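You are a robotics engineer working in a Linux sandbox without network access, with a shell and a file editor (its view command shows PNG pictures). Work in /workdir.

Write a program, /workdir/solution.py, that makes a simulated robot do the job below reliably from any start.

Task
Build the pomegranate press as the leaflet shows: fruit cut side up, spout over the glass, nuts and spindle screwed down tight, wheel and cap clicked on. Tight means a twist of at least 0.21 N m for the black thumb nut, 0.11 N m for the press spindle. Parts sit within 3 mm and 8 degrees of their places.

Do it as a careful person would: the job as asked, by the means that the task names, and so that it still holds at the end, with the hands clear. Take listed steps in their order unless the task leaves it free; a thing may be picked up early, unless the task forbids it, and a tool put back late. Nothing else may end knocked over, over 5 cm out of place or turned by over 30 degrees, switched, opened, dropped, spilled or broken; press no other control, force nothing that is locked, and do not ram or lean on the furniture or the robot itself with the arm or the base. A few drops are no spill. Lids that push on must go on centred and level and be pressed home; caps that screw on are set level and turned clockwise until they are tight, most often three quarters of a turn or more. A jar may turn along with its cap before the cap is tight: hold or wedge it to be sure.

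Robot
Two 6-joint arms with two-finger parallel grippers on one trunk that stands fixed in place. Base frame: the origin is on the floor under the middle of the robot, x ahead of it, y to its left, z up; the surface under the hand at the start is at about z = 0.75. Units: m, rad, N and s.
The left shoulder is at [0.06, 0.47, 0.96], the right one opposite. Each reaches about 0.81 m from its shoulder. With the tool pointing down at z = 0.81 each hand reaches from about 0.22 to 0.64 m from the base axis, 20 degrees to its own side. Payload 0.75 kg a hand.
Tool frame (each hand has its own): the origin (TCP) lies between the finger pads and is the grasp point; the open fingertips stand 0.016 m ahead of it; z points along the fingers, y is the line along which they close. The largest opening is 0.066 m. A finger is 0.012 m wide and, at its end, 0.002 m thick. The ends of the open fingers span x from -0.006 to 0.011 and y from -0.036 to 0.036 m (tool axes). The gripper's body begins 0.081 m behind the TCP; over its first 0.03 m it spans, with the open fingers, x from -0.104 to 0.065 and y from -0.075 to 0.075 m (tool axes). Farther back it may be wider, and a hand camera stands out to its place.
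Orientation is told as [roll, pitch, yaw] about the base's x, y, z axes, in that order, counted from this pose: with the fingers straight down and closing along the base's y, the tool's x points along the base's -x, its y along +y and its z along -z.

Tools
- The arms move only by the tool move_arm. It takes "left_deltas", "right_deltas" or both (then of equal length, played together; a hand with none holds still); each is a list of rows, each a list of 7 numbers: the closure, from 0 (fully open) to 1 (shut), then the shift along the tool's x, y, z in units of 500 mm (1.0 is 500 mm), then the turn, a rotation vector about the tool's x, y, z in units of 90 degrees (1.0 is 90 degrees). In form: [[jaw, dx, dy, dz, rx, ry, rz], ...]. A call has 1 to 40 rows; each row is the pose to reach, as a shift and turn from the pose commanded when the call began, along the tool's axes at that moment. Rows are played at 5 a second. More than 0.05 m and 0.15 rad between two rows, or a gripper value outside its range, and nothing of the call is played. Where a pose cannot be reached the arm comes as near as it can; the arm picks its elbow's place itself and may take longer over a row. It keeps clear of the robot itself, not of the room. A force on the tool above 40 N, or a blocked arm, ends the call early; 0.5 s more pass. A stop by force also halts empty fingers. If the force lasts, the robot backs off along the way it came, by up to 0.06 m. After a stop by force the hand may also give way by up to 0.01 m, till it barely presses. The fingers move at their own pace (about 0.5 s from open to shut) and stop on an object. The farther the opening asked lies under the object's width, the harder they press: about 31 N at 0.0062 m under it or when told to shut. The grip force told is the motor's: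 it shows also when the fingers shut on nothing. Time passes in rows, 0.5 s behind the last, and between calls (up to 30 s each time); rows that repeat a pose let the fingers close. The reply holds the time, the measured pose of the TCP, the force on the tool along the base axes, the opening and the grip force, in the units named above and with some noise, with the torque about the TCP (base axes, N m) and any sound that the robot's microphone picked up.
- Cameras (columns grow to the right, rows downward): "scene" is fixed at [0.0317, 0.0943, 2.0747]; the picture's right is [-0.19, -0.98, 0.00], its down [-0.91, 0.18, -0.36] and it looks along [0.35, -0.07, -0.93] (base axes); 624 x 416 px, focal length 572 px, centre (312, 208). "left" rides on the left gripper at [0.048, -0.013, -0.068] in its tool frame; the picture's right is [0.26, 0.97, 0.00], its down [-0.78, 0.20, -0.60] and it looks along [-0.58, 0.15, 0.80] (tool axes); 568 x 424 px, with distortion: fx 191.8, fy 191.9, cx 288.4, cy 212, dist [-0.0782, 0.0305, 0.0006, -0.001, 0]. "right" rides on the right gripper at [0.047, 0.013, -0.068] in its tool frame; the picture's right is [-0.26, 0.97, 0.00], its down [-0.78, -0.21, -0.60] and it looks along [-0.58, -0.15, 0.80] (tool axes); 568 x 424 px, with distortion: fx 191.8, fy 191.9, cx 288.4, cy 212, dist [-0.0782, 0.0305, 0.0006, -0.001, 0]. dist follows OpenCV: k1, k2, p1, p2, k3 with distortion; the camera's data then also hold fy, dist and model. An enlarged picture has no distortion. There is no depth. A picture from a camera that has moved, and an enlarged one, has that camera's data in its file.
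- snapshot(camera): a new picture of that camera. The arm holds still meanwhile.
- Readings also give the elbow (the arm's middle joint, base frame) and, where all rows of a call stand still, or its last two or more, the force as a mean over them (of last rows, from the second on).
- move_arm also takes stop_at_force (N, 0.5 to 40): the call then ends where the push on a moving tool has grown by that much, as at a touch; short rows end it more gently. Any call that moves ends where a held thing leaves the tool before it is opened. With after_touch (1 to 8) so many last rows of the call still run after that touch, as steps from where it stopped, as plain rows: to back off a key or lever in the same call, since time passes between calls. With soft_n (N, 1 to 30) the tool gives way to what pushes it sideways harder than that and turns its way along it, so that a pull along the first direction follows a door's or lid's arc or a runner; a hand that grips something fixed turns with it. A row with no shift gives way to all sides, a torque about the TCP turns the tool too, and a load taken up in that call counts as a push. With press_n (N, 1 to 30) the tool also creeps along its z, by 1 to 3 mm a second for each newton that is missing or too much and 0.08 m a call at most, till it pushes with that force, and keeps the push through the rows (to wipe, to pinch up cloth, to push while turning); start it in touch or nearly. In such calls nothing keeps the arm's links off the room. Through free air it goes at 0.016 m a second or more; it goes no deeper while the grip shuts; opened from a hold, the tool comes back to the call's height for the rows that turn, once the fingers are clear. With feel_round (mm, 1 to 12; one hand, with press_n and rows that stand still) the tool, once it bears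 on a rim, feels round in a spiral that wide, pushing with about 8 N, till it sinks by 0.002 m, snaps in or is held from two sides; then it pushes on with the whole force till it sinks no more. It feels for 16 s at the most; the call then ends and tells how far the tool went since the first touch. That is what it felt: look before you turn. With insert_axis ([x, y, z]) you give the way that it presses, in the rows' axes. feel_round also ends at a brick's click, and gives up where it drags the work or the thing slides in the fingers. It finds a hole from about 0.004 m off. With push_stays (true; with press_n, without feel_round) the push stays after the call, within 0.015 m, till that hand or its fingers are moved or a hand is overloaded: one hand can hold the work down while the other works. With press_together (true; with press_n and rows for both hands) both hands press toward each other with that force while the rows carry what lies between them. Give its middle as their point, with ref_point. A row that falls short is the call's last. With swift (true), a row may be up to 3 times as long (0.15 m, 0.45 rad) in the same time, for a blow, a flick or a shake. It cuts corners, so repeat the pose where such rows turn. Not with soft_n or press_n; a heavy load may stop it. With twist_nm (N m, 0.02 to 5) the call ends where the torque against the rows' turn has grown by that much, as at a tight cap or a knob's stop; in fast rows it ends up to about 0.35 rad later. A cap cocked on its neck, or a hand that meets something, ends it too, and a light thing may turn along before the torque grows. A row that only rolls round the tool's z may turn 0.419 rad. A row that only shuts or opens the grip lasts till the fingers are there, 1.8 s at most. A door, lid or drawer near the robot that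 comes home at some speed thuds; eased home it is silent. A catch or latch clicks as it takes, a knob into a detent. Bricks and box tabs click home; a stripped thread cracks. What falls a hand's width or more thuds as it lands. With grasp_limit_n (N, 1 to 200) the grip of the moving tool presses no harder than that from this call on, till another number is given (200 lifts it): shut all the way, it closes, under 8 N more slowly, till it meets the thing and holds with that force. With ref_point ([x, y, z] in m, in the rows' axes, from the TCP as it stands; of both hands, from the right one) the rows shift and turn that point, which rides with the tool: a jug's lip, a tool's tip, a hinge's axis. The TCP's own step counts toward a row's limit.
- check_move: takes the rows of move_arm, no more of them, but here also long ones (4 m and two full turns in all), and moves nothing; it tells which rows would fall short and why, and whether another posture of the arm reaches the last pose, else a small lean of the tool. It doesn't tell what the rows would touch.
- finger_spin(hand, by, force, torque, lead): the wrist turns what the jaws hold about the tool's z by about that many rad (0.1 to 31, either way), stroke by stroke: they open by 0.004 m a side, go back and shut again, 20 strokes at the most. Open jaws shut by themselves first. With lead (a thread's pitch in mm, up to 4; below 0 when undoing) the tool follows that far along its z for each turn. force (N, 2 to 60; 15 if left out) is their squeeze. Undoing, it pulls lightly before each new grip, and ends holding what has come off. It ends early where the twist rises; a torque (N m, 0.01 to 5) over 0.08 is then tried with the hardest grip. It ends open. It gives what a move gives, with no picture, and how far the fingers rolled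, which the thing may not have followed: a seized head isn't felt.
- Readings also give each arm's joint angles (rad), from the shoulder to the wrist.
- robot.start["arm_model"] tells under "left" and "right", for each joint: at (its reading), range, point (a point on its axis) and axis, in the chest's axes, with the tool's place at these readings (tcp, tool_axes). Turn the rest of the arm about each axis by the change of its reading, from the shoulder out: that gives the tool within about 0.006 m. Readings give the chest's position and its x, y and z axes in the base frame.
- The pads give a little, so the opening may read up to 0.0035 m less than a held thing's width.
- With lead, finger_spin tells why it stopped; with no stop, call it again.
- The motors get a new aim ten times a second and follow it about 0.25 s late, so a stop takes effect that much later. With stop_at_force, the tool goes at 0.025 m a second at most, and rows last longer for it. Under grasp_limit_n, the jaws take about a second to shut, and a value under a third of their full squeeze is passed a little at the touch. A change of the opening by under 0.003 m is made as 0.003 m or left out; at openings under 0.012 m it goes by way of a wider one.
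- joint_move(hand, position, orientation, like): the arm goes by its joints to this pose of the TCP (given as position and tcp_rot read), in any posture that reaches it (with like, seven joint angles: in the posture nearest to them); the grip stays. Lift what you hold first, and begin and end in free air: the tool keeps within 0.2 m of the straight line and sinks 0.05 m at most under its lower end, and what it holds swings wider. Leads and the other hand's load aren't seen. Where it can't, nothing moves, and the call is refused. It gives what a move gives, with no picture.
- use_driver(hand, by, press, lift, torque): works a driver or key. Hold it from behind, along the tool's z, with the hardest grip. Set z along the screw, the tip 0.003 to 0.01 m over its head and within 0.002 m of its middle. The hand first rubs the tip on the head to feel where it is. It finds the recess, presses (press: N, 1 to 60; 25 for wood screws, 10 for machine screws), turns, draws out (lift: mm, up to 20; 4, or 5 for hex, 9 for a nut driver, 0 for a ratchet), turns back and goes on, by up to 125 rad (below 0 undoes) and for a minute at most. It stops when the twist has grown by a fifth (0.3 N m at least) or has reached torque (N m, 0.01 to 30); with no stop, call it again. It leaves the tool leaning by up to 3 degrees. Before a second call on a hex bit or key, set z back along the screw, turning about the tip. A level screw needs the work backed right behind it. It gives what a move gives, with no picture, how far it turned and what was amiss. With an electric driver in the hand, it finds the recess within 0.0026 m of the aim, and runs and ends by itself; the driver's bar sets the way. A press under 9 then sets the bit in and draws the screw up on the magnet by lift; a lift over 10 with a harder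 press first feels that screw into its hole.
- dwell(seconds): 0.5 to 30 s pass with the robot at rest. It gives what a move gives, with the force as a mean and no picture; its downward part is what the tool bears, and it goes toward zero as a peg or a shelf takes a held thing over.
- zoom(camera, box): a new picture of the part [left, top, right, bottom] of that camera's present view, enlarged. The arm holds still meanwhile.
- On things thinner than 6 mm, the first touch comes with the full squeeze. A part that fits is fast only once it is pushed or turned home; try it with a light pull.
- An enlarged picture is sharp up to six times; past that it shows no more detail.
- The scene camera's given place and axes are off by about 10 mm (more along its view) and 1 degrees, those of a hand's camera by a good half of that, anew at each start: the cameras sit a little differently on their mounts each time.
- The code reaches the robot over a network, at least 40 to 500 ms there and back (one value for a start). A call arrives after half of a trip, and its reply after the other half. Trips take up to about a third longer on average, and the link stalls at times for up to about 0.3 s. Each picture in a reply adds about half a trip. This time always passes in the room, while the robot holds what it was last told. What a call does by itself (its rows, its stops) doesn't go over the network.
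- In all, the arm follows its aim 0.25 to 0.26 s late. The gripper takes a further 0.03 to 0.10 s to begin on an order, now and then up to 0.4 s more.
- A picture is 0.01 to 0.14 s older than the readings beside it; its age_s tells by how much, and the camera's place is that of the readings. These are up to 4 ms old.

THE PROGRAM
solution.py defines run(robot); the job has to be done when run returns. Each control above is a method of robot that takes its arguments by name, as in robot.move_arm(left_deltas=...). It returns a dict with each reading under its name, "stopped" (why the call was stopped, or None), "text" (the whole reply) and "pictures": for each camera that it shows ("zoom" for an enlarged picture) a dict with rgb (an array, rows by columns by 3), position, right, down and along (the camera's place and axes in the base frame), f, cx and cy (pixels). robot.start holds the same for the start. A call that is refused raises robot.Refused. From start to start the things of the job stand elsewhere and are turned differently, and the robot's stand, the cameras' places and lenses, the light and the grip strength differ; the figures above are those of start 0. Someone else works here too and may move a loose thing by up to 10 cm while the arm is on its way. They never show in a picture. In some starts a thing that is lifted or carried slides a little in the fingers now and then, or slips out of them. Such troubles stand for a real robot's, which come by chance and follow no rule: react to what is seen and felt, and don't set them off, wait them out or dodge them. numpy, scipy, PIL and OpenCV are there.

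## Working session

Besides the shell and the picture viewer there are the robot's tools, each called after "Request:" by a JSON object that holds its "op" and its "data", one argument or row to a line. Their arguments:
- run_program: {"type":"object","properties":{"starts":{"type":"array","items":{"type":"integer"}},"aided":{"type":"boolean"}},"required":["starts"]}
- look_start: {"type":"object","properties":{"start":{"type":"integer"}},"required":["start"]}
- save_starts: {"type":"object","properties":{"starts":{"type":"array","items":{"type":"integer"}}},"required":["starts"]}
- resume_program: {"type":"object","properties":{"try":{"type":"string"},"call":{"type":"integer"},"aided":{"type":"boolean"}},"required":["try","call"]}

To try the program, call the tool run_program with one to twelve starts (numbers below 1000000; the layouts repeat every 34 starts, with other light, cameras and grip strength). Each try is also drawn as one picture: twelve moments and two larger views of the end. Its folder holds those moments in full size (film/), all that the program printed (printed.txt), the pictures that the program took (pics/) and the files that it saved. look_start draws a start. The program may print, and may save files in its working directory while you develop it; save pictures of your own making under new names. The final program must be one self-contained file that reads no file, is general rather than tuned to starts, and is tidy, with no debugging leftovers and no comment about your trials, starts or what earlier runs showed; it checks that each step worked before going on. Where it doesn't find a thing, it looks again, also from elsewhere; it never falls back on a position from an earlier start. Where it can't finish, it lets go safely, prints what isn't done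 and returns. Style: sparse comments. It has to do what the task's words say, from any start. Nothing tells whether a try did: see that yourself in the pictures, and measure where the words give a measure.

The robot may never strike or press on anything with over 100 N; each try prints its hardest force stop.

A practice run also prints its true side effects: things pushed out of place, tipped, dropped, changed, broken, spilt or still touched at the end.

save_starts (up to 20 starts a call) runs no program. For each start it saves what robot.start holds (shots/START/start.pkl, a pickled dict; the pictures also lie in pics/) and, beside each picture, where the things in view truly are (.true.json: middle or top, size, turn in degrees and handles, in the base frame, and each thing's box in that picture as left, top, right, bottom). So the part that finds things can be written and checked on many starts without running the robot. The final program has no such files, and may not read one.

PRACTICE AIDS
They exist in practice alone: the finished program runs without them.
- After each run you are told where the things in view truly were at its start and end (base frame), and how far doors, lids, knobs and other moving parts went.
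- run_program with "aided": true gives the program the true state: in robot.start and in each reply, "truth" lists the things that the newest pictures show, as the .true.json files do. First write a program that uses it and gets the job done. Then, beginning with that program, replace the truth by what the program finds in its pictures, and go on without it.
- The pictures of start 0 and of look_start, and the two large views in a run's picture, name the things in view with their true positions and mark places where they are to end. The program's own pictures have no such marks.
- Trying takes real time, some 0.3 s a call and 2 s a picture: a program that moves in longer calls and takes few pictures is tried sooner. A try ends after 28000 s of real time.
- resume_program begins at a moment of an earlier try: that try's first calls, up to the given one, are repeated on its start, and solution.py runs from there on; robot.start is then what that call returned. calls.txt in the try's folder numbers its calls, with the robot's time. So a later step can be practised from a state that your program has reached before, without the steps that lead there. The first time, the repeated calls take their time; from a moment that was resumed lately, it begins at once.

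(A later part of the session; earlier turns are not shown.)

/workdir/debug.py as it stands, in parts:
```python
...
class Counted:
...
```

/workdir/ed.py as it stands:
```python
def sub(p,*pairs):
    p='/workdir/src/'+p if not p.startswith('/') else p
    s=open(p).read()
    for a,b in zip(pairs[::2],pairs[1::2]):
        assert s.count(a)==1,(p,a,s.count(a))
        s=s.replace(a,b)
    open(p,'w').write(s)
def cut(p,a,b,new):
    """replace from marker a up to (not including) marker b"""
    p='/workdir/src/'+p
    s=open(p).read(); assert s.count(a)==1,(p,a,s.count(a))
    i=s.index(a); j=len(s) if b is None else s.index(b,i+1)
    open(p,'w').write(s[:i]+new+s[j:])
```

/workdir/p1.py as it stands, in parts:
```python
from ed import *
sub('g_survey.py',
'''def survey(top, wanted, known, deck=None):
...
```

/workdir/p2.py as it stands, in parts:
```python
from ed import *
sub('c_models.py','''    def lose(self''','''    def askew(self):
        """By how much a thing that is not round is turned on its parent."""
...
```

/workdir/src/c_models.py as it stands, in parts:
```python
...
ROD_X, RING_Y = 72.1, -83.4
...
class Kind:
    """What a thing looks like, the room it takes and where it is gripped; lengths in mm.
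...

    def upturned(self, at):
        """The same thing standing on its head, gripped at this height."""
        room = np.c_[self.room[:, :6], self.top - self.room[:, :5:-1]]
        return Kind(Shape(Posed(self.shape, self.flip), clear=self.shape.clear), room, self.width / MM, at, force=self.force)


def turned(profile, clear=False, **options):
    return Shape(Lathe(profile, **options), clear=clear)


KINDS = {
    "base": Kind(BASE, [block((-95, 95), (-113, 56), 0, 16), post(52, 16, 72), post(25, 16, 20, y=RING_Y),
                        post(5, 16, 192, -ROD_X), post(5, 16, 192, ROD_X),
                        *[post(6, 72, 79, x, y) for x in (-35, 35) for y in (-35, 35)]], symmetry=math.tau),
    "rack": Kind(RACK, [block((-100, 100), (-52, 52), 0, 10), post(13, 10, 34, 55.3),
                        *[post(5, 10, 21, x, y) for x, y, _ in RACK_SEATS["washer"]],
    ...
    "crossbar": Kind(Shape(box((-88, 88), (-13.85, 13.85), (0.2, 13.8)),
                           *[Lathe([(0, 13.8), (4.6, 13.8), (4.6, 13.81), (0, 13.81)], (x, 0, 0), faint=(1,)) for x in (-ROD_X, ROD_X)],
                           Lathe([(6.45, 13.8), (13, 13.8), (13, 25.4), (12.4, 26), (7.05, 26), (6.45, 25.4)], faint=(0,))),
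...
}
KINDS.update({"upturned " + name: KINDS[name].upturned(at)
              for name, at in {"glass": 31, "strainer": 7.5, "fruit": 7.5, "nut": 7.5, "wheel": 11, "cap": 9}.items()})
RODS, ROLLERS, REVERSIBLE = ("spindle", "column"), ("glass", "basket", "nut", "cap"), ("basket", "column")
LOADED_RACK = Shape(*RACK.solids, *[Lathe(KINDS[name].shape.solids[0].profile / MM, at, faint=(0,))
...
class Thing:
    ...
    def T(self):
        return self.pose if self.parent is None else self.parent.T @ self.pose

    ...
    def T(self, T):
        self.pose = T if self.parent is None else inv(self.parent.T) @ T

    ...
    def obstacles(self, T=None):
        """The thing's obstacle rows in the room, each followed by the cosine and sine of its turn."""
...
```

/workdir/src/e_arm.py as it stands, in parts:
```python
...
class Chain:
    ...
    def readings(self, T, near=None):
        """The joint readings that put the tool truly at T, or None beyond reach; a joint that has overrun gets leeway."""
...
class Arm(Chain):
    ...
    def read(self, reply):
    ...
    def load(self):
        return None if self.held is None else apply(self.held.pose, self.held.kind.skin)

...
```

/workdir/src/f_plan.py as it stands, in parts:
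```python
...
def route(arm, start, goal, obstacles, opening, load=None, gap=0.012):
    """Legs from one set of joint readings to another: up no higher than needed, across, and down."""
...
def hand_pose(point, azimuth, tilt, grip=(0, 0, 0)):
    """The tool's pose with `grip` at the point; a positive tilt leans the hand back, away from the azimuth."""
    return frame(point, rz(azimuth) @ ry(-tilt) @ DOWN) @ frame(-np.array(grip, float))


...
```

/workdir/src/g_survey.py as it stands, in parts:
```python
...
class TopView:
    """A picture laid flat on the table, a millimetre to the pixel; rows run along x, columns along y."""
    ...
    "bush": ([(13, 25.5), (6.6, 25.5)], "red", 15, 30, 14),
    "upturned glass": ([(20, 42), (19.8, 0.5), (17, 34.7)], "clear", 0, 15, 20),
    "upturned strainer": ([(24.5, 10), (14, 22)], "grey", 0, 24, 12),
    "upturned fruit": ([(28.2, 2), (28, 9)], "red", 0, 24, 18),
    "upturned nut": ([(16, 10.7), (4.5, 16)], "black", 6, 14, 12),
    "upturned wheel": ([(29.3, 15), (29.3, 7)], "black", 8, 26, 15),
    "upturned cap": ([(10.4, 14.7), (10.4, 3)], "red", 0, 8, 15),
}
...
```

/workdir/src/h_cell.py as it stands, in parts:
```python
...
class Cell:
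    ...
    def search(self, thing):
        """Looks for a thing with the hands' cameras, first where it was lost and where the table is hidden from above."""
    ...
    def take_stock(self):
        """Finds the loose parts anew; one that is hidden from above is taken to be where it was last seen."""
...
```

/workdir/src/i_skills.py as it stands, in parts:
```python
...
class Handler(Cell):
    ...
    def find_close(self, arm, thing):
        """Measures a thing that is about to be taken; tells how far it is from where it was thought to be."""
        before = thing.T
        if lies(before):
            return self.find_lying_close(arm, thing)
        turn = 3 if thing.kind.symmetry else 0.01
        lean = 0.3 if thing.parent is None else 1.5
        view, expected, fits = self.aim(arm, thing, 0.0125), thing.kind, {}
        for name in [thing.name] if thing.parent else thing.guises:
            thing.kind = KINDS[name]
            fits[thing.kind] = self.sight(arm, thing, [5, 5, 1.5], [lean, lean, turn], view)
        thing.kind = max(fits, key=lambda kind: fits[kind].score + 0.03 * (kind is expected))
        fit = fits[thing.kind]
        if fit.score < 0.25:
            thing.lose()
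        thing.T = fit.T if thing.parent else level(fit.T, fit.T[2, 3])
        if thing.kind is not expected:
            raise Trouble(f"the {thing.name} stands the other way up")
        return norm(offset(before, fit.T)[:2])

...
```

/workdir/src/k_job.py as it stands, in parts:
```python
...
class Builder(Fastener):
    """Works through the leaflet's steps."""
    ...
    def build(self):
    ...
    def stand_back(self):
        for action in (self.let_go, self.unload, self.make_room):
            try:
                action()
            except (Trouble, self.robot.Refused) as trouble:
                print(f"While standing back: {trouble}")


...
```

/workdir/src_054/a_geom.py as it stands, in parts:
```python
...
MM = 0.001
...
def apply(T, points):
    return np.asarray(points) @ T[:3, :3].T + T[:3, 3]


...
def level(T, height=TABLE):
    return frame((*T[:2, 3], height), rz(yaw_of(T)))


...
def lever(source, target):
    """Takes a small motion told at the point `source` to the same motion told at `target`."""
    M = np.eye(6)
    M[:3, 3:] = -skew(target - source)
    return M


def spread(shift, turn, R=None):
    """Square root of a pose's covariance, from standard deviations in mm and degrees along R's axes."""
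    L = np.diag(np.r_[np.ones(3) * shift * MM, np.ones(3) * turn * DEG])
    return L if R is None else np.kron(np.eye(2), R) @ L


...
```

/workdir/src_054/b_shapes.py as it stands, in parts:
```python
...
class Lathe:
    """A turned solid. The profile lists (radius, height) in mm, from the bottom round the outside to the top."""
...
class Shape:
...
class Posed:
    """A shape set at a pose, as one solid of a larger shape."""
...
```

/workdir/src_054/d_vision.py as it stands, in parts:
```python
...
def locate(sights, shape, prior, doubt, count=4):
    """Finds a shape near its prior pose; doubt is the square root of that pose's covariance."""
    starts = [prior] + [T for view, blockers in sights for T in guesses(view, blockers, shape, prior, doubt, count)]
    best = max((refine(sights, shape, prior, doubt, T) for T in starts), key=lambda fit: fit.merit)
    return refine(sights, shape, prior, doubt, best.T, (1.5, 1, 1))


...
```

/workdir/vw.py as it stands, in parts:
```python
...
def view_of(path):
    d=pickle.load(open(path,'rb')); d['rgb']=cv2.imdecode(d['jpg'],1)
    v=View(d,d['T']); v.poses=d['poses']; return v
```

View /workdir/v/m.jpg

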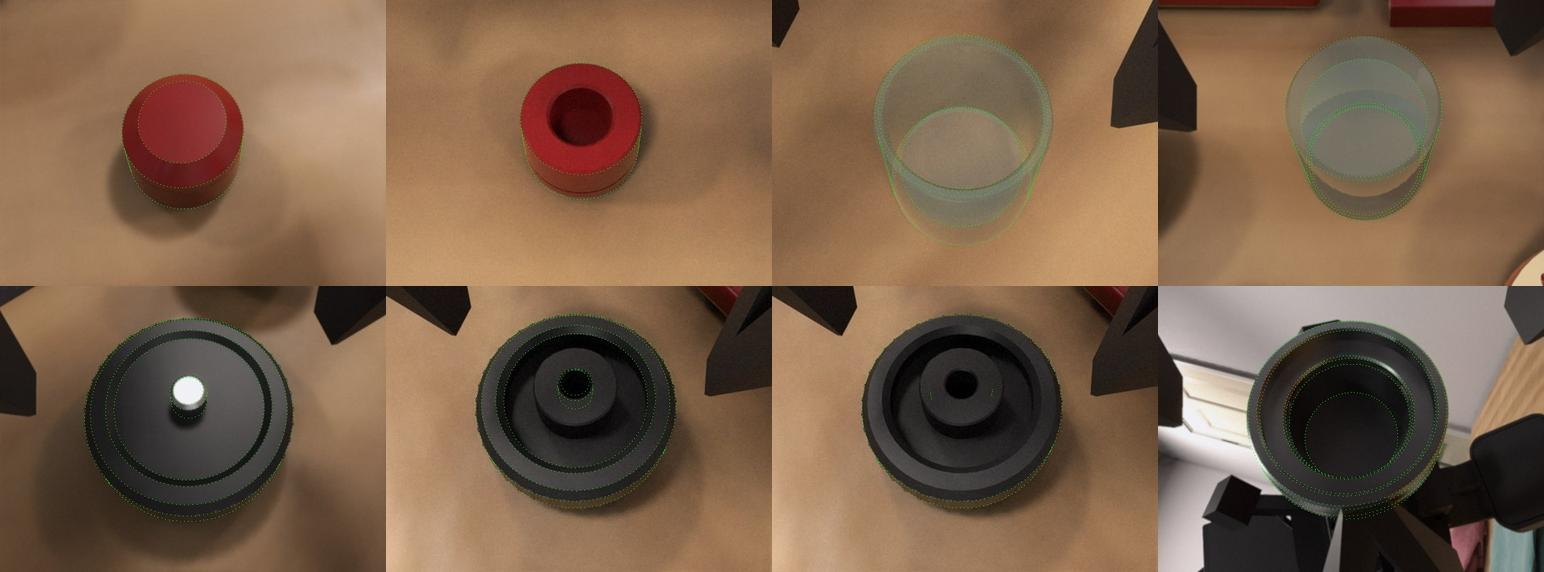

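```bash
cd /workdir && export OMP_NUM_THREADS=1 OPENBLAS_NUM_THREADS=1 && cat > t.py <<'E'
from ed import *
cut('c_models.py', "    def upturned(self, at):", "\n\ndef turned", '''    def upturned(self, at, *circles):
        """The same thing standing on its head, gripped at this height and showing these circles as well."""
        shape = Shape(Posed(self.shape, self.flip), *[circle(*sizes) for sizes in circles], clear=self.shape.clear)
        return Kind(shape, np.c_[self.room[:, :6], self.top - self.room[:, :5:-1]], self.width / MM, at, force=self.force)


def circle(radius, z, x=0.0):
    return Lathe([(0, z), (radius, z), (radius, z + 0.01), (0, z + 0.01)], (x, 0, 0), faint=(1,))
''')
sub('c_models.py', "*[Lathe([(0, 13.8), (4.6, 13.8), (4.6, 13.81), (0, 13.81)], (x, 0, 0), faint=(1,)) for x in (-ROD_X, ROD_X)],", "circle(4.6, 13.8, -ROD_X), circle(4.6, 13.8, ROD_X),")
cut('c_models.py', 'KINDS.update(', 'RODS, ROLLERS', '''UNDERSIDES = {"glass": [31, (17, 34.7)], "strainer": [7.5], "fruit": [7.5], "nut": [7.5],
              "wheel": [11, (11, 20), (4.5, 20), (23, 15)], "cap": [9, (5.5, 15)]}
KINDS.update({"upturned " + name: KINDS[name].upturned(*sizes) for name, sizes in UNDERSIDES.items()})
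''')
E
python t.py; cat > t2.py <<'E'
exec(open('vw.py').read())
import re
def log(*a): pass
def both(path,name):
    v=view_of(path); T=level(v.poses[0]); out=[]
    for n in (name,'upturned '+name):
        k=KINDS[n]; piv=apply(T,(0,0,k.at)); doubt=lever(piv,T[:3,3])@spread([5,5,1.5],[.3,.3,.01])
        f=locate([(v,())],k.shape,T,doubt); out.append(f.score)
    return out
for n,name in ((3,'strainer'),(6,'strainer'),(18,'fruit'),(33,'nut'),(48,'cap'),(51,'cap'),(63,'glass'),(75,'wheel')):
    print('UPTURNED',name,np.round(both(f'runs/055_start120/k/{n:03d}_{name}.pkl',name),2).tolist())
for name in sys.argv[1:]:
    res=[]
    for d in sorted(glob.glob('runs/05[04]_*')):
        L=open(d+'/log.txt').read()
        m=re.search(r'pick %s .*?\[k (\d+)\]\n  sight %s score (\S+)'%(name,name),L,re.S)
        p=m and f'{d}/k/{int(m[1]):03d}_{name}.pkl'
        if m and os.path.exists(p) and float(m[2])>.25: res.append(both(p,name))
    res=np.array(res); print(name,len(res),'margin upright-upturned',np.sort(np.round(100*(res[:,0]-res[:,1]))).astype(int).tolist())
E
(python t2.py glass fruit nut > t0.txt &  python t2.py strainer cap wheel | grep -v UPT > t1.txt; wait); cat t0.txt t1.txt
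```

```text
UPTURNED strainer [0.16, 0.64]
UPTURNED strainer [0.17, 0.63]
UPTURNED fruit [0.34, 0.78]
UPTURNED nut [0.5, 0.68]
UPTURNED cap [0.53, 0.66]
UPTURNED cap [0.51, 0.67]
UPTURNED glass [0.39, 0.39]
UPTURNED wheel [0.64, 0.44]
glass 18 margin upright-upturned [-3, 2, 9, 12, 13, 14, 14, 14, 15, 15, 16, 16, 16, 18, 19, 19, 21, 21]
fruit 18 margin upright-upturned [21, 41, 51, 52, 54, 55, 56, 56, 57, 57, 57, 57, 59, 60, 61, 61, 62, 63]
nut 19 margin upright-upturned [-2, -1, -1, 7, 8, 13, 17, 21, 24, 24, 24, 24, 25, 25, 27, 32, 34, 35, 45]
strainer 18 margin upright-upturned [-6, -4, 0, 19, 20, 21, 22, 24, 25, 25, 26, 26, 27, 27, 34, 34, 35, 47]
cap 19 margin upright-upturned [11, 11, 11, 11, 12, 13, 13, 13, 14, 15, 15, 15, 16, 17, 18, 20, 20, 23, 24]
wheel 15 margin upright-upturned [25, 28, 28, 30, 30, 31, 31, 32, 32, 32, 33, 39, 41, 42, 43]
```

```bash
cd /workdir && export OMP_NUM_THREADS=1 OPENBLAS_NUM_THREADS=1 && cat > t3.py <<'E'
src=open('t2.py').read()
head,rest=src.split("for n,name in")
exec(head)
name=sys.argv[1]
P={'glass':'063','wheel':'075'}[name]
V={'glass':[dict(profile=[(18.2,0.5),(19.85,0.5),(20,42),(0,42),(0,h),(17,h)],clear=True,faint=(3,5)) for h in (33,34.7,36)],
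   'wheel':[dict(profile=[(0,0),(5,0),(5,5),(27.3,5),(29.35,7.1),(29.35,12.9),(27.3,15),(23.2,15),(21.2,13),(21.2,11),(r,11),(r,20),(4.3,20),(4.3,10),(0,10)],faint=(1,2,3,8,9,12,13)) for r in (9,9.5,10,10.5)]}[name]
best=[]
for v in V:
    KINDS['upturned '+name].shape=turned(**v); s=both(f'runs/055_start120/k/{P}_{name}.pkl',name); print(name,np.round(s,2).tolist()); best.append(s[1])
KINDS['upturned '+name].shape=turned(**V[int(np.argmax(best))])
exec("for name in sys.argv"+rest.split("for name in sys.argv")[1])
E
(python t3.py glass > t0.txt &  python t3.py wheel > t1.txt; wait); cat t0.txt t1.txt
```

```text
glass [0.39, 0.4]
glass [0.39, 0.4]
glass [0.39, 0.4]
glass 18 margin upright-upturned [-14, -5, -3, 1, 2, 4, 4, 4, 6, 6, 7, 7, 8, 8, 11, 11, 13, 15]
wheel [0.64, 0.58]
wheel [0.64, 0.58]
wheel [0.64, 0.57]
wheel [0.64, 0.56]
wheel 15 margin upright-upturned [6, 6, 7, 8, 8, 9, 9, 9, 9, 10, 10, 11, 12, 13, 18]
```

```bash
cd /workdir && export OMP_NUM_THREADS=1 OPENBLAS_NUM_THREADS=1 && cat > t.py <<'E'
from ed import *
cut('c_models.py', 'UNDERSIDES = ', 'KINDS.update', '''UNDERSIDES = {"strainer": [7.5], "fruit": [7.5], "nut": [7.5], "cap": [9, (5.5, 15)]}
''')
sub('g_survey.py', '''    "upturned glass": ([(20, 42), (19.8, 0.5), (17, 34.7)], "clear", 0, 15, 20),
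''', '', '''    "upturned wheel": ([(29.3, 15), (29.3, 7)], "black", 8, 26, 15),
''', '')
sub('i_skills.py', "0.03 * (kind is expected)", "0.09 * (kind is KINDS[thing.name])")
E
python t.py; cat > m_plain.py <<'E'
def run(robot):
    c = Builder(Counted(robot))
    try:
        c.build()
        c.stand_back()
        log('FINISHED', [s.name for s in c.to_do])
    except Exception as e:
        log('ENDED', [f.name for f in traceback.extract_tb(e.__traceback__)][2:], repr(e), traceback.extract_tb(e.__traceback__)[-1].lineno)
E
python build.py m_plain.py; cp -r src src_056; cat > t3.py <<'E'
exec(open('vw.py').read())
c=load('054_start120',110)
top=TopView(view_of('runs/054_start120/k/029_over.pkl'))
c.look_over=lambda: top
c.take_stock()
for a in c.arms:
    print(c.rest(a), route(a,c.rest(a),a.readings(hand_pose((.33,0,.82),0,0)),c.obstacles(),.066) is not None)
E
python t3.py
```

```text
2988 lines
  base 0.55 [ 0.1 -0.2  0.  -0.   0.   0. ]
  rack 0.52 [ 0.3 -0.9 -1.  -0.   0.   0. ]
found upturned strainer 0.46 [321.8  98.5]
not found crossbar False
[-1.5 -0.6  2.   0.1  1.7 -0.1] True
[-1.  -0.6  2.1 -0.   1.7 -0.1] True
```

Request:
{"op": "run_program", "data": {
  "starts": [124,125,126,127,128,129,130,131,132,133,134,135]
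}}

```text
start 124: the program ran to its end; ended at 2339 s after 1198 calls; force stops 0; side effects: none; picture: runs/056_start124/film.png
truly, at the start (base frame, m): red press base middle [0.452, -0.05, 0.846], turned -90.0 degrees; small juice glass middle [0.277, -0.138, 0.771], turned -35.0 degrees; small steel strainer middle [0.291, 0.0, 0.761], turned 117.0 degrees; steel juice pan middle [0.469, 0.153, 0.76], turned -99.0 degrees; white drain disc middle [0.355, 0.318, 0.754], turned -69.0 degrees; pomegranate half middle [0.311, 0.217, 0.763], turned -17.0 degrees; perforated press basket middle [0.608, 0.258, 0.775], turned 15.0 degrees; black press plate middle [0.337, 0.127, 0.765], turned 97.0 degrees; red crossbar middle [0.361, -0.26, 0.763], turned -83.0 degrees; press column middle [0.506, -0.207, 0.83], turned -91.0 degrees; brass washer middle [0.453, -0.221, 0.77], turned -91.0 degrees; press column middle [0.505, -0.262, 0.83], turned -91.0 degrees; brass washer middle [0.451, -0.281, 0.77], turned -91.0 degrees; black thumb nut middle [0.588, -0.152, 0.758], turned 92.0 degrees; black thumb nut middle [0.282, -0.227, 0.758], turned -90.0 degrees; press spindle middle [0.584, -0.27, 0.762], turned 173.0 degrees
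truly, at the end (base frame, m): red press base middle [0.302, -0.003, 0.846], turned -85.0 degrees; small juice glass middle [0.248, -0.009, 0.787], turned -31.0 degrees; small steel strainer middle [0.247, -0.008, 0.806], turned 107.0 degrees; steel juice pan middle [0.314, -0.002, 0.832], turned -85.0 degrees; white drain disc middle [0.331, 0.0, 0.83], turned -64.0 degrees; pomegranate half middle [0.33, 0.0, 0.848], turned -13.0 degrees; perforated press basket middle [0.332, -0.001, 0.851], turned 6.0 degrees; black press plate middle [0.332, -0.001, 0.877], turned 117.0 degrees; red crossbar middle [0.331, -0.001, 0.919], turned -85.0 degrees; press column middle [0.338, -0.072, 0.836], turned -78.0 degrees; brass washer middle [0.337, -0.072, 0.922], turned -85.0 degrees; press column middle [0.325, 0.071, 0.836], turned -145.0 degrees; brass washer middle [0.324, 0.072, 0.922], turned -109.0 degrees; black thumb nut middle [0.337, -0.072, 0.932], turned 86.0 degrees; black thumb nut middle [0.324, 0.071, 0.932], turned -170.0 degrees; black hand wheel middle [0.331, -0.001, 0.959], turned -119.0 degrees
Setback with the basket: the basket does not sit right

start 125: the program ran to its end; ended at 1999 s after 1157 calls; force stops 0; side effects: none; picture: runs/056_start125/film.png
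truly, at the start (base frame, m): red press base middle [0.456, 0.098, 0.846], turned -94.0 degrees; small juice glass middle [0.401, 0.288, 0.771], turned -161.0 degrees; small steel strainer middle [0.293, 0.137, 0.761], turned 142.0 degrees; steel juice pan middle [0.522, 0.28, 0.76], turned 95.0 degrees; white drain disc middle [0.552, 0.439, 0.754], turned 32.0 degrees; pomegranate half middle [0.307, 0.441, 0.763], turned 147.0 degrees; perforated press basket middle [0.404, 0.45, 0.775], turned -8.0 degrees; black press plate middle [0.274, 0.265, 0.765], turned 150.0 degrees; red crossbar middle [0.441, -0.122, 0.763], turned -96.0 degrees; press column middle [0.583, -0.062, 0.83], turned -96.0 degrees; brass washer middle [0.529, -0.071, 0.77], turned -96.0 degrees; press column middle [0.577, -0.117, 0.83], turned -96.0 degrees; brass washer middle [0.522, -0.131, 0.77], turned -96.0 degrees; black thumb nut middle [0.356, -0.054, 0.758], turned -139.0 degrees; black thumb nut middle [0.328, -0.126, 0.758], turned 142.0 degrees; press spindle middle [0.461, -0.249, 0.762], turned -68.0 degrees
truly, at the end (base frame, m): red press base middle [0.298, 0.074, 0.846], turned -90.0 degrees; small juice glass middle [0.243, 0.074, 0.787], turned -175.0 degrees; small steel strainer middle [0.243, 0.075, 0.806], turned 55.0 degrees; steel juice pan middle [0.31, 0.074, 0.832], turned -90.0 degrees; white drain disc middle [0.327, 0.073, 0.83], turned 31.0 degrees; pomegranate half middle [0.327, 0.073, 0.848], turned 147.0 degrees; perforated press basket middle [0.326, 0.074, 0.851], turned -7.0 degrees; black press plate middle [0.326, 0.073, 0.877], turned 151.0 degrees; red crossbar middle [0.327, 0.074, 0.919], turned -89.0 degrees; press column middle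 [0.327, 0.002, 0.836], turned -98.0 degrees; press column middle [0.326, 0.146, 0.836], turned -135.0 degrees; black thumb nut middle [0.327, 0.002, 0.932], turned -149.0 degrees; black thumb nut middle [0.326, 0.146, 0.932], turned 24.0 degrees; press spindle middle [0.326, 0.074, 0.954], turned -154.0 degrees; black hand wheel middle [0.304, -0.215, 0.76], turned -110.0 degrees; red centre cap middle [0.58, 0.139, 0.757], turned 143.0 degrees
Setback with the spindle: the spindle does not sit right
Setback with the spindle: the spindle does not sit right
Setback with the spindle: the spindle is not where it was
Setback with the spindle: the spindle is not where it was
Setback with the spindle: the spindle is not where it was
Setback with the spindle: the spindle is not where it was
Setback with the spindle: the spindle cannot be taken where it seems to be

start 126: the program ran to its end; ended at 2084 s after 1146 calls; force stops 0; side effects: none; picture: runs/056_start126/film.png
truly, at the start (base frame, m): red press base middle [0.507, 0.103, 0.846], turned -93.0 degrees; small juice glass middle [0.318, 0.111, 0.771], turned 167.0 degrees; small steel strainer middle [0.315, -0.079, 0.761], turned 112.0 degrees; steel juice pan middle [0.533, 0.304, 0.76], turned -88.0 degrees; white drain disc middle [0.346, 0.202, 0.754], turned -117.0 degrees; pomegranate half middle [0.404, 0.371, 0.763], turned 122.0 degrees; perforated press basket middle [0.671, 0.444, 0.775], turned 31.0 degrees; black press plate middle [0.503, 0.41, 0.765], turned 107.0 degrees; red crossbar middle [0.454, -0.108, 0.763], turned 89.0 degrees; press column middle [0.579, -0.059, 0.83], turned -82.0 degrees; brass washer middle [0.529, -0.081, 0.77], turned -82.0 degrees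; press column middle [0.587, -0.113, 0.83], turned -82.0 degrees; brass washer middle [0.537, -0.14, 0.77], turned -82.0 degrees; black thumb nut middle [0.395, -0.043, 0.758], turned 122.0 degrees; black thumb nut middle [0.382, -0.116, 0.758], turned 92.0 degrees; press spindle middle [0.645, -0.083, 0.762], turned 49.0 degrees
truly, at the end (base frame, m): red press base middle [0.342, 0.089, 0.846], turned -91.0 degrees; small juice glass middle [0.287, 0.09, 0.787], turned 134.0 degrees; small steel strainer middle [0.287, 0.09, 0.806], turned 111.0 degrees; steel juice pan middle [0.355, 0.089, 0.832], turned -91.0 degrees; white drain disc middle [0.371, 0.089, 0.83], turned -27.0 degrees; pomegranate half middle [0.37, 0.089, 0.848], turned 121.0 degrees; perforated press basket middle [0.372, 0.089, 0.851], turned 31.0 degrees; black press plate middle [0.371, 0.089, 0.877], turned 103.0 degrees; red crossbar middle [0.371, 0.089, 0.919], turned 89.0 degrees; brass washer middle [0.372, 0.16, 0.922], turned 179.0 degrees; black thumb nut middle [0.37, 0.016, 0.932], turned 109.0 degrees; black thumb nut middle [0.372, 0.16, 0.932], turned 49.0 degrees; press spindle middle [0.371, 0.089, 0.926], turned -90.0 degrees; black hand wheel middle [0.371, 0.089, 0.959], turned -156.0 degrees; red centre cap middle [0.371, 0.089, 0.97], turned 16.0 degrees

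start 127: the program ran to its end; ended at 2079 s after 1310 calls; force stops 0; side effects: none; picture: runs/056_start127/film.png
truly, at the start (base frame, m): red press base middle [0.519, -0.053, 0.846], turned -100.0 degrees; small juice glass middle [0.374, 0.034, 0.771], turned 159.0 degrees; small steel strainer middle [0.37, -0.074, 0.761], turned -20.0 degrees; steel juice pan middle [0.581, 0.132, 0.76], turned -97.0 degrees; white drain disc middle [0.36, 0.314, 0.754], turned 156.0 degrees; pomegranate half middle [0.326, 0.157, 0.763], turned 71.0 degrees; perforated press basket middle [0.51, 0.314, 0.775], turned 88.0 degrees; black press plate middle [0.46, 0.202, 0.765], turned -98.0 degrees; red crossbar middle [0.416, -0.277, 0.763], turned -96.0 degrees; press column middle [0.615, -0.233, 0.83], turned -112.0 degrees; brass washer middle [0.56, -0.227, 0.77], turned -112.0 degrees; press column middle [0.594, -0.284, 0.83], turned -112.0 degrees; brass washer middle [0.538, -0.283, 0.77], turned -112.0 degrees; black thumb nut middle [0.357, -0.154, 0.758], turned 105.0 degrees; black thumb nut middle [0.296, -0.255, 0.758], turned -95.0 degrees; press spindle middle [0.503, -0.384, 0.765], turned -132.0 degrees
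truly, at the end (base frame, m): red press base middle [0.341, -0.042, 0.846], turned -95.0 degrees; small juice glass middle [0.287, -0.036, 0.787], turned 157.0 degrees; small steel strainer middle [0.287, -0.037, 0.806], turned -40.0 degrees; steel juice pan middle [0.352, -0.042, 0.832], turned -97.0 degrees; white drain disc middle [0.368, -0.044, 0.83], turned 165.0 degrees; pomegranate half middle [0.367, -0.044, 0.848], turned 126.0 degrees; perforated press basket middle [0.366, -0.043, 0.851], turned 82.0 degrees; black press plate middle [0.365, -0.044, 0.877], turned -104.0 degrees; red crossbar middle [0.37, -0.044, 0.919], turned -95.0 degrees; press column middle [0.363, -0.116, 0.836], turned -118.0 degrees; brass washer middle [0.362, -0.116, 0.922], turned -120.0 degrees; press column middle [0.377, 0.027, 0.836], turned -131.0 degrees; black thumb nut middle [0.363, -0.116, 0.932], turned 85.0 degrees; black thumb nut middle [0.376, 0.027, 0.932], turned 169.0 degrees; black hand wheel middle [0.37, -0.044, 0.959], turned -127.0 degrees; red centre cap middle [0.37, -0.044, 0.97], turned -111.0 degrees

start 128: the program ran to its end; ended at 2412 s after 1256 calls; force stops 0; side effects: none; picture: runs/056_start128/film.png
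truly, at the start (base frame, m): red press base middle [0.506, -0.062, 0.846], turned -82.0 degrees; small juice glass middle [0.323, -0.02, 0.771], turned -69.0 degrees; small steel strainer middle [0.339, -0.101, 0.761], turned -100.0 degrees; steel juice pan middle [0.554, 0.128, 0.76], turned -88.0 degrees; white drain disc middle [0.462, 0.277, 0.754], turned -47.0 degrees; pomegranate half middle [0.369, 0.114, 0.763], turned -170.0 degrees; perforated press basket middle [0.59, 0.274, 0.775], turned 139.0 degrees; black press plate middle [0.333, 0.205, 0.765], turned -130.0 degrees; red crossbar middle [0.418, -0.302, 0.763], turned -83.0 degrees; press column middle [0.544, -0.219, 0.83], turned -92.0 degrees; brass washer middle [0.49, -0.231, 0.77], turned -92.0 degrees; press column middle [0.541, -0.274, 0.83], turned -92.0 degrees; brass washer middle [0.488, -0.291, 0.77], turned -92.0 degrees; black thumb nut middle [0.289, -0.232, 0.758], turned 94.0 degrees; black thumb nut middle [0.36, -0.182, 0.758], turned -1.0 degrees; press spindle middle [0.58, -0.302, 0.764], turned -40.0 degrees
truly, at the end (base frame, m): red press base middle [0.352, -0.04, 0.846], turned -91.0 degrees; small juice glass middle [0.297, -0.038, 0.787], turned -77.0 degrees; small steel strainer middle [0.298, -0.038, 0.806], turned -161.0 degrees; steel juice pan middle [0.363, -0.04, 0.832], turned -92.0 degrees; white drain disc middle [0.38, -0.041, 0.83], turned 46.0 degrees; pomegranate half middle [0.38, -0.041, 0.848], turned -126.0 degrees; perforated press basket middle [0.38, -0.042, 0.851], turned 135.0 degrees; black press plate middle [0.38, -0.04, 0.877], turned -86.0 degrees; red crossbar middle [0.38, -0.041, 0.919], turned -92.0 degrees; press column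 middle [0.379, -0.112, 0.836], turned -83.0 degrees; brass washer middle [0.383, 0.032, 0.922], turned -92.0 degrees; press column middle [0.382, 0.031, 0.836], turned -152.0 degrees; brass washer middle [0.379, -0.112, 0.922], turned -92.0 degrees; black thumb nut middle [0.382, 0.032, 0.932], turned 5.0 degrees; black thumb nut middle [0.379, -0.112, 0.932], turned -15.0 degrees; press spindle middle [0.38, -0.041, 0.926], turned -122.0 degrees
Setback with the disc: the disc is not where it was
Setback with the spindle: a pose is out of reach

start 129: the program ran to its end; ended at 2067 s after 1273 calls; force stops 0; side effects: none; picture: runs/056_start129/film.png
truly, at the start (base frame, m): red press base middle [0.504, -0.072, 0.846], turned -91.0 degrees; small juice glass middle [0.307, 0.104, 0.771], turned -144.0 degrees; small steel strainer middle [0.385, 0.172, 0.761], turned -19.0 degrees; steel juice pan middle [0.582, 0.1, 0.76], turned -93.0 degrees; white drain disc middle [0.457, 0.071, 0.754], turned 0.0 degrees; pomegranate half middle [0.342, 0.284, 0.763], turned 45.0 degrees; perforated press basket middle [0.577, 0.225, 0.775], turned 144.0 degrees; black press plate middle [0.473, 0.219, 0.765], turned -154.0 degrees; red crossbar middle [0.439, -0.305, 0.763], turned -107.0 degrees; press column middle [0.658, -0.234, 0.83], turned -100.0 degrees; brass washer middle [0.603, -0.239, 0.77], turned -100.0 degrees; press column middle [0.648, -0.288, 0.83], turned -100.0 degrees; brass washer middle [0.593, -0.298, 0.77], turned -100.0 degrees; black thumb nut middle [0.317, -0.237, 0.758], turned 169.0 degrees; black thumb nut middle [0.353, -0.149, 0.758], turned 79.0 degrees; press spindle middle [0.635, -0.142, 0.762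], turned 180.0 degrees
truly, at the end (base frame, m): red press base middle [0.346, -0.032, 0.846], turned -89.0 degrees; small juice glass middle [0.291, -0.033, 0.787], turned -143.0 degrees; small steel strainer middle [0.291, -0.033, 0.806], turned -19.0 degrees; steel juice pan middle [0.358, -0.032, 0.832], turned -90.0 degrees; white drain disc middle [0.375, -0.032, 0.83], turned 30.0 degrees; pomegranate half middle [0.375, -0.033, 0.848], turned 94.0 degrees; perforated press basket middle [0.375, -0.032, 0.851], turned 145.0 degrees; black press plate middle [0.375, -0.031, 0.877], turned -152.0 degrees; red crossbar middle [0.375, -0.031, 0.919], turned -90.0 degrees; press column middle [0.376, -0.103, 0.836], turned -112.0 degrees; brass washer middle [0.376, -0.103, 0.922], turned -66.0 degrees; press column middle [0.374, 0.04, 0.836], turned -128.0 degrees; black thumb nut middle [0.376, -0.103, 0.932], turned 157.0 degrees; black thumb nut middle [0.374, 0.041, 0.932], turned 24.0 degrees; press spindle middle [0.375, -0.031, 0.926], turned -146.0 degrees; black hand wheel middle [0.375, -0.031, 0.959], turned -22.0 degrees

start 130: the program ran to its end; ended at 1879 s after 1167 calls; force stops 0; side effects: none; picture: runs/056_start130/film.png
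truly, at the start (base frame, m): red press base middle [0.511, 0.178, 0.846], turned -92.0 degrees; small juice glass middle [0.303, 0.279, 0.771], turned 116.0 degrees; small steel strainer middle [0.393, 0.383, 0.761], turned -98.0 degrees; steel juice pan middle [0.581, 0.366, 0.76], turned -77.0 degrees; white drain disc middle [0.647, 0.236, 0.754], turned -4.0 degrees; pomegranate half middle [0.362, 0.523, 0.763], turned 118.0 degrees; perforated press basket middle [0.577, 0.5, 0.775], turned -55.0 degrees; black press plate middle [0.464, 0.508, 0.765], turned -102.0 degrees; red crossbar middle [0.412, -0.051, 0.763], turned -91.0 degrees; press column middle [0.558, 0.036, 0.83], turned -82.0 degrees; brass washer middle [0.507, 0.014, 0.77], turned -82.0 degrees; press column middle [0.565, -0.018, 0.83], turned -82.0 degrees; brass washer middle [0.515, -0.045, 0.77], turned -82.0 degrees; black thumb nut middle [0.323, 0.15, 0.758], turned 16.0 degrees; black thumb nut middle [0.309, 0.07, 0.758], turned -18.0 degrees; press spindle middle [0.614, -0.146, 0.762], turned 45.0 degrees
truly, at the end (base frame, m): red press base middle [0.446, 0.169, 0.846], turned -89.0 degrees; small juice glass middle [0.391, 0.169, 0.787], turned 116.0 degrees; small steel strainer middle [0.391, 0.168, 0.806], turned -97.0 degrees; steel juice pan middle [0.457, 0.168, 0.832], turned -88.0 degrees; white drain disc middle [0.474, 0.168, 0.83], turned 45.0 degrees; pomegranate half middle [0.473, 0.169, 0.848], turned 116.0 degrees; perforated press basket middle [0.474, 0.17, 0.851], turned -53.0 degrees; black press plate middle [0.474, 0.169, 0.877], turned -101.0 degrees; red crossbar middle [0.475, 0.169, 0.919], turned -89.0 degrees; press column middle [0.473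, 0.242, 0.836], turned -34.0 degrees; press column middle [0.476, 0.097, 0.836], turned -48.0 degrees; brass washer middle [0.474, 0.241, 0.922], turned -67.0 degrees; black thumb nut middle [0.476, 0.097, 0.932], turned -10.0 degrees; black thumb nut middle [0.474, 0.241, 0.932], turned -30.0 degrees; black hand wheel middle [0.475, 0.169, 0.959], turned -77.0 degrees; red centre cap middle [0.475, 0.169, 0.97], turned 148.0 degrees

start 131: the program ran to its end; ended at 2037 s after 1225 calls; force stops 0; side effects: none; picture: runs/056_start131/film.png
truly, at the start (base frame, m): red press base middle [0.459, 0.085, 0.846], turned -6.0 degrees; small juice glass middle [0.451, 0.324, 0.771], turned 26.0 degrees; small steel strainer middle [0.31, 0.117, 0.761], turned -96.0 degrees; steel juice pan middle [0.602, 0.298, 0.76], turned -175.0 degrees; white drain disc middle [0.419, 0.236, 0.754], turned -171.0 degrees; pomegranate half middle [0.341, 0.366, 0.763], turned 49.0 degrees; perforated press basket middle [0.714, 0.378, 0.775], turned -65.0 degrees; black press plate middle [0.544, 0.431, 0.765], turned -74.0 degrees; red crossbar middle [0.429, -0.137, 0.763], turned -84.0 degrees; press column middle [0.545, -0.06, 0.83], turned -90.0 degrees; brass washer middle [0.492, -0.075, 0.77], turned -90.0 degrees; press column middle [0.545, -0.115, 0.83], turned -90.0 degrees; brass washer middle [0.492, -0.135, 0.77], turned -90.0 degrees; black thumb nut middle [0.344, -0.132, 0.758], turned -35.0 degrees; black thumb nut middle [0.64, -0.054, 0.758], turned -23.0 degrees; press spindle middle [0.421, -0.259, 0.762], turned 174.0 degrees
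truly, at the end (base frame, m): red press base middle [0.365, 0.062, 0.846], turned 6.0 degrees; small juice glass middle [0.369, 0.008, 0.787], turned 29.0 degrees; small steel strainer middle [0.369, 0.008, 0.806], turned -61.0 degrees; steel juice pan middle [0.362, 0.073, 0.832], turned 3.0 degrees; white drain disc middle [0.362, 0.091, 0.83], turned -166.0 degrees; pomegranate half middle [0.363, 0.09, 0.848], turned 56.0 degrees; perforated press basket middle [0.362, 0.091, 0.851], turned -61.0 degrees; black press plate middle [0.362, 0.09, 0.877], turned -69.0 degrees; red crossbar middle [0.361, 0.09, 0.919], turned -175.0 degrees; press column middle [0.433, 0.098, 0.836], turned -122.0 degrees; press column middle [0.29, 0.084, 0.836], turned -85.0 degrees; brass washer middle [0.433, 0.097, 0.922], turned -13.0 degrees; black thumb nut middle [0.29, 0.083, 0.932], turned -22.0 degrees; black thumb nut middle [0.433, 0.098, 0.932], turned -29.0 degrees; press spindle middle [0.361, 0.09, 0.926], turned -159.0 degrees; black hand wheel middle [0.361, 0.09, 0.959], turned -2.0 degrees
Setback with the crossbar: a pose is out of reach
Setback with the washer: the washer is not where it was

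start 132: the program ran to its end; ended at 2198 s after 1326 calls; force stops 0; side effects: none; picture: runs/056_start132/film.png
truly, at the start (base frame, m): red press base middle [0.507, 0.116, 0.846], turned -92.0 degrees; small juice glass middle [0.354, 0.208, 0.771], turned 67.0 degrees; small steel strainer middle [0.357, 0.121, 0.761], turned -115.0 degrees; steel juice pan middle [0.619, 0.294, 0.76], turned -93.0 degrees; white drain disc middle [0.474, 0.331, 0.754], turned -96.0 degrees; pomegranate half middle [0.353, 0.343, 0.763], turned -73.0 degrees; perforated press basket middle [0.568, 0.459, 0.775], turned 74.0 degrees; black press plate middle [0.402, 0.437, 0.765], turned -33.0 degrees; red crossbar middle [0.406, -0.121, 0.763], turned -89.0 degrees; press column middle [0.54, -0.044, 0.83], turned -87.0 degrees; brass washer middle [0.488, -0.062, 0.77], turned -87.0 degrees; press column middle [0.543, -0.099, 0.83], turned -87.0 degrees; brass washer middle [0.491, -0.122, 0.77], turned -87.0 degrees; black thumb nut middle [0.337, -0.257, 0.758], turned 0.0 degrees; black thumb nut middle [0.354, -0.083, 0.758], turned 84.0 degrees; press spindle middle [0.454, -0.165, 0.764], turned 148.0 degrees
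truly, at the end (base frame, m): red press base middle [0.35, 0.099, 0.846], turned -89.0 degrees; small juice glass middle [0.296, 0.098, 0.787], turned 68.0 degrees; small steel strainer middle [0.296, 0.098, 0.806], turned -128.0 degrees; steel juice pan middle [0.362, 0.099, 0.832], turned -89.0 degrees; pomegranate half middle [0.378, 0.1, 0.848], turned -72.0 degrees; perforated press basket middle [0.38, 0.099, 0.851], turned 76.0 degrees; black press plate middle [0.379, 0.1, 0.877], turned -31.0 degrees; red crossbar middle [0.379, 0.1, 0.919], turned -89.0 degrees; press column middle [0.377, 0.172, 0.836], turned -123.0 degrees; brass washer middle [0.378, 0.172, 0.922], turned -65.0 degrees; press column middle [0.381, 0.028, 0.836], turned -67.0 degrees; black thumb nut middle [0.38, 0.028, 0.932], turned 64.0 degrees; black thumb nut middle [0.377, 0.172, 0.932], turned 73.0 degrees; press spindle middle [0.379, 0.1, 0.926], turned -85.0 degrees; black hand wheel middle [0.379, 0.1, 0.959], turned 135.0 degrees; red centre cap middle [0.379, 0.1, 0.97], turned -41.0 degrees

start 133: the program ran to its end; ended at 1914 s after 1364 calls; force stops 0; side effects: none; picture: runs/056_start133/film.png
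truly, at the start (base frame, m): red press base middle [0.476, 0.083, 0.846], turned 92.0 degrees; small juice glass middle [0.637, 0.174, 0.771], turned 89.0 degrees; small steel strainer middle [0.333, 0.184, 0.761], turned -62.0 degrees; steel juice pan middle [0.566, 0.291, 0.76], turned -51.0 degrees; white drain disc middle [0.406, 0.325, 0.754], turned -176.0 degrees; pomegranate half middle [0.346, 0.415, 0.763], turned 35.0 degrees; perforated press basket middle [0.577, 0.435, 0.775], turned 16.0 degrees; black press plate middle [0.477, 0.452, 0.765], turned -63.0 degrees; red crossbar middle [0.42, -0.121, 0.763], turned -90.0 degrees; press column middle [0.552, -0.08, 0.83], turned -86.0 degrees; brass washer middle [0.5, -0.098, 0.77], turned -86.0 degrees; press column middle [0.556, -0.135, 0.83], turned -86.0 degrees; brass washer middle [0.505, -0.158, 0.77], turned -86.0 degrees; black thumb nut middle [0.423, -0.257, 0.758], turned 170.0 degrees; black thumb nut middle [0.363, -0.117, 0.758], turned 136.0 degrees; press spindle middle [0.609, -0.212, 0.764], turned 57.0 degrees
truly, at the end (base frame, m): red press base middle [0.358, 0.032, 0.846], turned 90.0 degrees; small juice glass middle [0.412, 0.033, 0.787], turned -17.0 degrees; small steel strainer middle [0.413, 0.033, 0.806], turned -62.0 degrees; steel juice pan middle [0.346, 0.031, 0.832], turned 89.0 degrees; white drain disc middle [0.33, 0.032, 0.83], turned -177.0 degrees; pomegranate half middle [0.33, 0.034, 0.848], turned 36.0 degrees; perforated press basket middle [0.329, 0.032, 0.851], turned 17.0 degrees; black press plate middle [0.33, 0.032, 0.877], turned -63.0 degrees; red crossbar middle [0.33, 0.033, 0.919], turned -90.0 degrees; press column middle [0.33,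 0.105, 0.836], turned -114.0 degrees; brass washer middle [0.33, 0.105, 0.922], turned -90.0 degrees; press column middle [0.329, -0.04, 0.836], turned -68.0 degrees; brass washer middle [0.329, -0.039, 0.922], turned -90.0 degrees; black thumb nut middle [0.329, -0.04, 0.932], turned 173.0 degrees; black thumb nut middle [0.33, 0.104, 0.932], turned 124.0 degrees; black hand wheel middle [0.33, 0.033, 0.959], turned 150.0 degrees
Setback with the spindle: a pose is out of reach

start 134: the program ran to its end; ended at 2341 s after 1220 calls; force stops 0; side effects: none; picture: runs/056_start134/film.png
truly, at the start (base frame, m): red press base middle [0.5, -0.059, 0.846], turned -91.0 degrees; small juice glass middle [0.348, 0.056, 0.771], turned -65.0 degrees; small steel strainer middle [0.265, 0.033, 0.761], turned -54.0 degrees; steel juice pan middle [0.501, 0.103, 0.76], turned -93.0 degrees; white drain disc middle [0.463, 0.324, 0.754], turned -90.0 degrees; pomegranate half middle [0.34, 0.143, 0.763], turned -170.0 degrees; perforated press basket middle [0.618, 0.219, 0.775], turned -50.0 degrees; black press plate middle [0.442, 0.237, 0.765], turned -73.0 degrees; red crossbar middle [0.374, -0.276, 0.763], turned -95.0 degrees; press column middle [0.495, -0.21, 0.83], turned -90.0 degrees; brass washer middle [0.442, -0.225, 0.77], turned -90.0 degrees; press column middle [0.495, -0.265, 0.83], turned -90.0 degrees; brass washer middle [0.442, -0.285, 0.77], turned -90.0 degrees; black thumb nut middle [0.364, -0.078, 0.758], turned 50.0 degrees; black thumb nut middle [0.563, -0.23, 0.758], turned 93.0 degrees; press spindle middle [0.364, -0.416, 0.761], turned -152.0 degrees
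truly, at the end (base frame, m): red press base middle [0.295, -0.031, 0.846], turned -91.0 degrees; small juice glass middle [0.241, -0.029, 0.787], turned -157.0 degrees; small steel strainer middle [0.241, -0.03, 0.806], turned -98.0 degrees; steel juice pan middle [0.306, -0.032, 0.832], turned -91.0 degrees; white drain disc middle [0.324, -0.032, 0.83], turned -106.0 degrees; pomegranate half middle [0.324, -0.031, 0.848], turned -154.0 degrees; perforated press basket middle [0.324, -0.032, 0.851], turned -57.0 degrees; black press plate middle [0.324, -0.03, 0.877], turned -72.0 degrees; red crossbar middle [0.324, -0.03, 0.919], turned -91.0 degrees; press column middle [0.323, -0.102, 0.836], turned -97.0 degrees; brass washer middle [0.325, 0.041, 0.922], turned -91.0 degrees; press column middle [0.325, 0.042, 0.836], turned -112.0 degrees; brass washer middle [0.323, -0.103, 0.922], turned -91.0 degrees; black thumb nut middle [0.325, 0.041, 0.932], turned 101.0 degrees; black thumb nut middle [0.323, -0.103, 0.932], turned 55.0 degrees; press spindle middle [0.324, -0.03, 0.926], turned -168.0 degrees
Setback with the glass: the nut is not where it was
Setback with the basket: the basket has left the fingers

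start 135: the program ran to its end; ended at 2798 s after 1577 calls; force stops 0; side effects: none; picture: runs/056_start135/film.png
truly, at the start (base frame, m): red press base middle [0.491, -0.017, 0.846], turned -92.0 degrees; small juice glass middle [0.438, 0.129, 0.771], turned -88.0 degrees; small steel strainer middle [0.344, -0.081, 0.761], turned -62.0 degrees; steel juice pan middle [0.543, 0.151, 0.76], turned -86.0 degrees; white drain disc middle [0.666, 0.293, 0.754], turned -149.0 degrees; pomegranate half middle [0.314, 0.285, 0.763], turned 81.0 degrees; perforated press basket middle [0.389, 0.371, 0.775], turned -88.0 degrees; black press plate middle [0.523, 0.331, 0.765], turned 169.0 degrees; red crossbar middle [0.402, -0.288, 0.763], turned 86.0 degrees; press column middle [0.545, -0.16, 0.83], turned -90.0 degrees; brass washer middle [0.492, -0.175, 0.77], turned -90.0 degrees; press column middle [0.545, -0.215, 0.83], turned -90.0 degrees; brass washer middle [0.492, -0.235, 0.77], turned -90.0 degrees; black thumb nut middle [0.678, -0.28, 0.758], turned 91.0 degrees; black thumb nut middle [0.613, -0.129, 0.758], turned -179.0 degrees; press spindle middle [0.455, -0.365, 0.762], turned -19.0 degrees
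truly, at the end (base frame, m): red press base middle [0.345, -0.025, 0.846], turned -94.0 degrees; small juice glass middle [0.29, -0.022, 0.787], turned -92.0 degrees; small steel strainer middle [0.29, -0.021, 0.806], turned -126.0 degrees; steel juice pan middle [0.356, -0.025, 0.832], turned -94.0 degrees; white drain disc middle [0.373, -0.025, 0.83], turned -168.0 degrees; pomegranate half middle [0.373, -0.026, 0.848], turned 141.0 degrees; perforated press basket middle [0.373, -0.026, 0.851], turned -90.0 degrees; black press plate middle [0.373, -0.028, 0.877], turned 166.0 degrees; red crossbar middle [0.373, -0.028, 0.919], turned 86.0 degrees; brass washer middle [0.378, 0.046, 0.922], turned -73.0 degrees; press column middle [0.378, 0.045, 0.836], turned -119.0 degrees; brass washer middle [0.369, -0.099, 0.922], turned -117.0 degrees; black thumb nut middle [0.368, -0.099, 0.932], turned 28.0 degrees; black thumb nut middle [0.378, 0.045, 0.932], turned 178.0 degrees; press spindle middle [0.373, -0.028, 0.926], turned 58.0 degrees; black hand wheel middle [0.373, -0.028, 0.959], turned 88.0 degrees
Setback with the washer: the washer has left the fingers
```

```bash
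cd /workdir; rm -rf runs/056_*/pics; cat > F <<'E'
#!/bin/bash
# F run from to: condensed log between two patterns
sed -n "/$2/,/$3/p" /workdir/runs/$1/log.txt | grep -v "^    \|^  base\|^  rack\|^TRACE" | cut -c1-130 | sed 's/surprise[^[]*\[/[/' | tr -s ' ' | awk '/^ \[k/{printf "%s", $0; next} {print}'
E
chmod +x F; grep "^seated\|^watched\|^seen\|wider press" runs/056_start127/log.txt | sed -n '3,45p' | tr -s ' '
```

```text
seen strainer [ 0. 0.5 -1.4] tilt 0.1
seated strainer -1.4 yaw 0.0 at [ -0.1 -82.9 45.8] 
seen pan [-0.3 0.6 -0.3] tilt 0.4
seated pan -0.3 yaw -0.2 at [-0.3 0.6 72. ] 
watched strainer at [ 0.3 -82.7 45.8] 
seen disc [ 0. -0.4 -0. ] tilt 0.4
seated disc -0.0 yaw 0.0 at [-0.1 -0.1 76. ] 
watched strainer at [ -0. -83. 45.8] 
watched pan at [-0.8 0.1 72. ] 
seen fruit [ 3.6 -0.5 -0.3] tilt 0.3
seated fruit -0.3 yaw 0.0 at [ 3.5 -0.4 85. ] 
watched strainer at [ 0.2 -82.8 45.8] 
watched pan at [-0.7 0.1 72. ] 
seen fruit [-0.1 0.1 -0.1] tilt 0.2
seated fruit -0.1 yaw 0.0 at [-0.1 0.1 85. ] 
watched strainer at [ 0.3 -82.8 45.8] 
watched pan at [-0.8 0.1 72. ] 
seen basket [ 0.2 -0.1 -0.1] tilt 0.0
seated basket -0.1 yaw 0.0 at [ 0.1 -0.1 76. ] 
watched strainer at [ 0. -83. 45.8] 
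watched pan at [-0.9 0.1 72. ] 
watched fruit at [ 0.2 0.4 85. ] 
seen plate [ 0.6 0.3 -0.3] tilt 0.2
seated plate -0.3 yaw 0.0 at [ 0.6 0.3 112. ] 
watched strainer at [ 0.1 -82.9 45.8] 
watched pan at [-0.7 0.1 72. ] 
watched basket at [ 0.3 0.2 76. ] 
seen column [-0.2 0.3 -0. ] tilt 0.2
seated column -0.0 yaw 0.0 at [-72.3 0.4 15.8] 
seen column [ 0.4 -0.2 0.1] tilt 0.1
seated column 0.1 yaw 0.0 at [72.5 -0.2 15.8] 
seen crossbar [0.1 0.4 0.2] tilt 0.1
seated crossbar 0.2 yaw 0.1 at [ 0.1 0.4 155.8] 
seen washer [-0.2 -0.2 0.1] tilt 0.3
seated washer 0.1 yaw 0.0 at [-72.3 -0.2 169.8] 
seen washer [ 0.5 -0.9 0.3] tilt 0.1
seated washer 0.3 yaw 0.0 at [ 72.5 -0.9 169.8] 
seen nut [-0.6 -0.3 1. ] tilt 0.1
seated nut 1.0 yaw 0.0 at [-72.6 -0.3 181.3] 
seen nut [ 0.2 -0.5 0.5] tilt 0.6
seated nut 0.5 yaw 0.0 at [-71.8 -0.5 173.8] 
seen nut [ 0.1 -0.1 0.2] tilt 0.5
seated nut 0.2 yaw 0.0 at [ 72.1 -0.1 181.3] 
```

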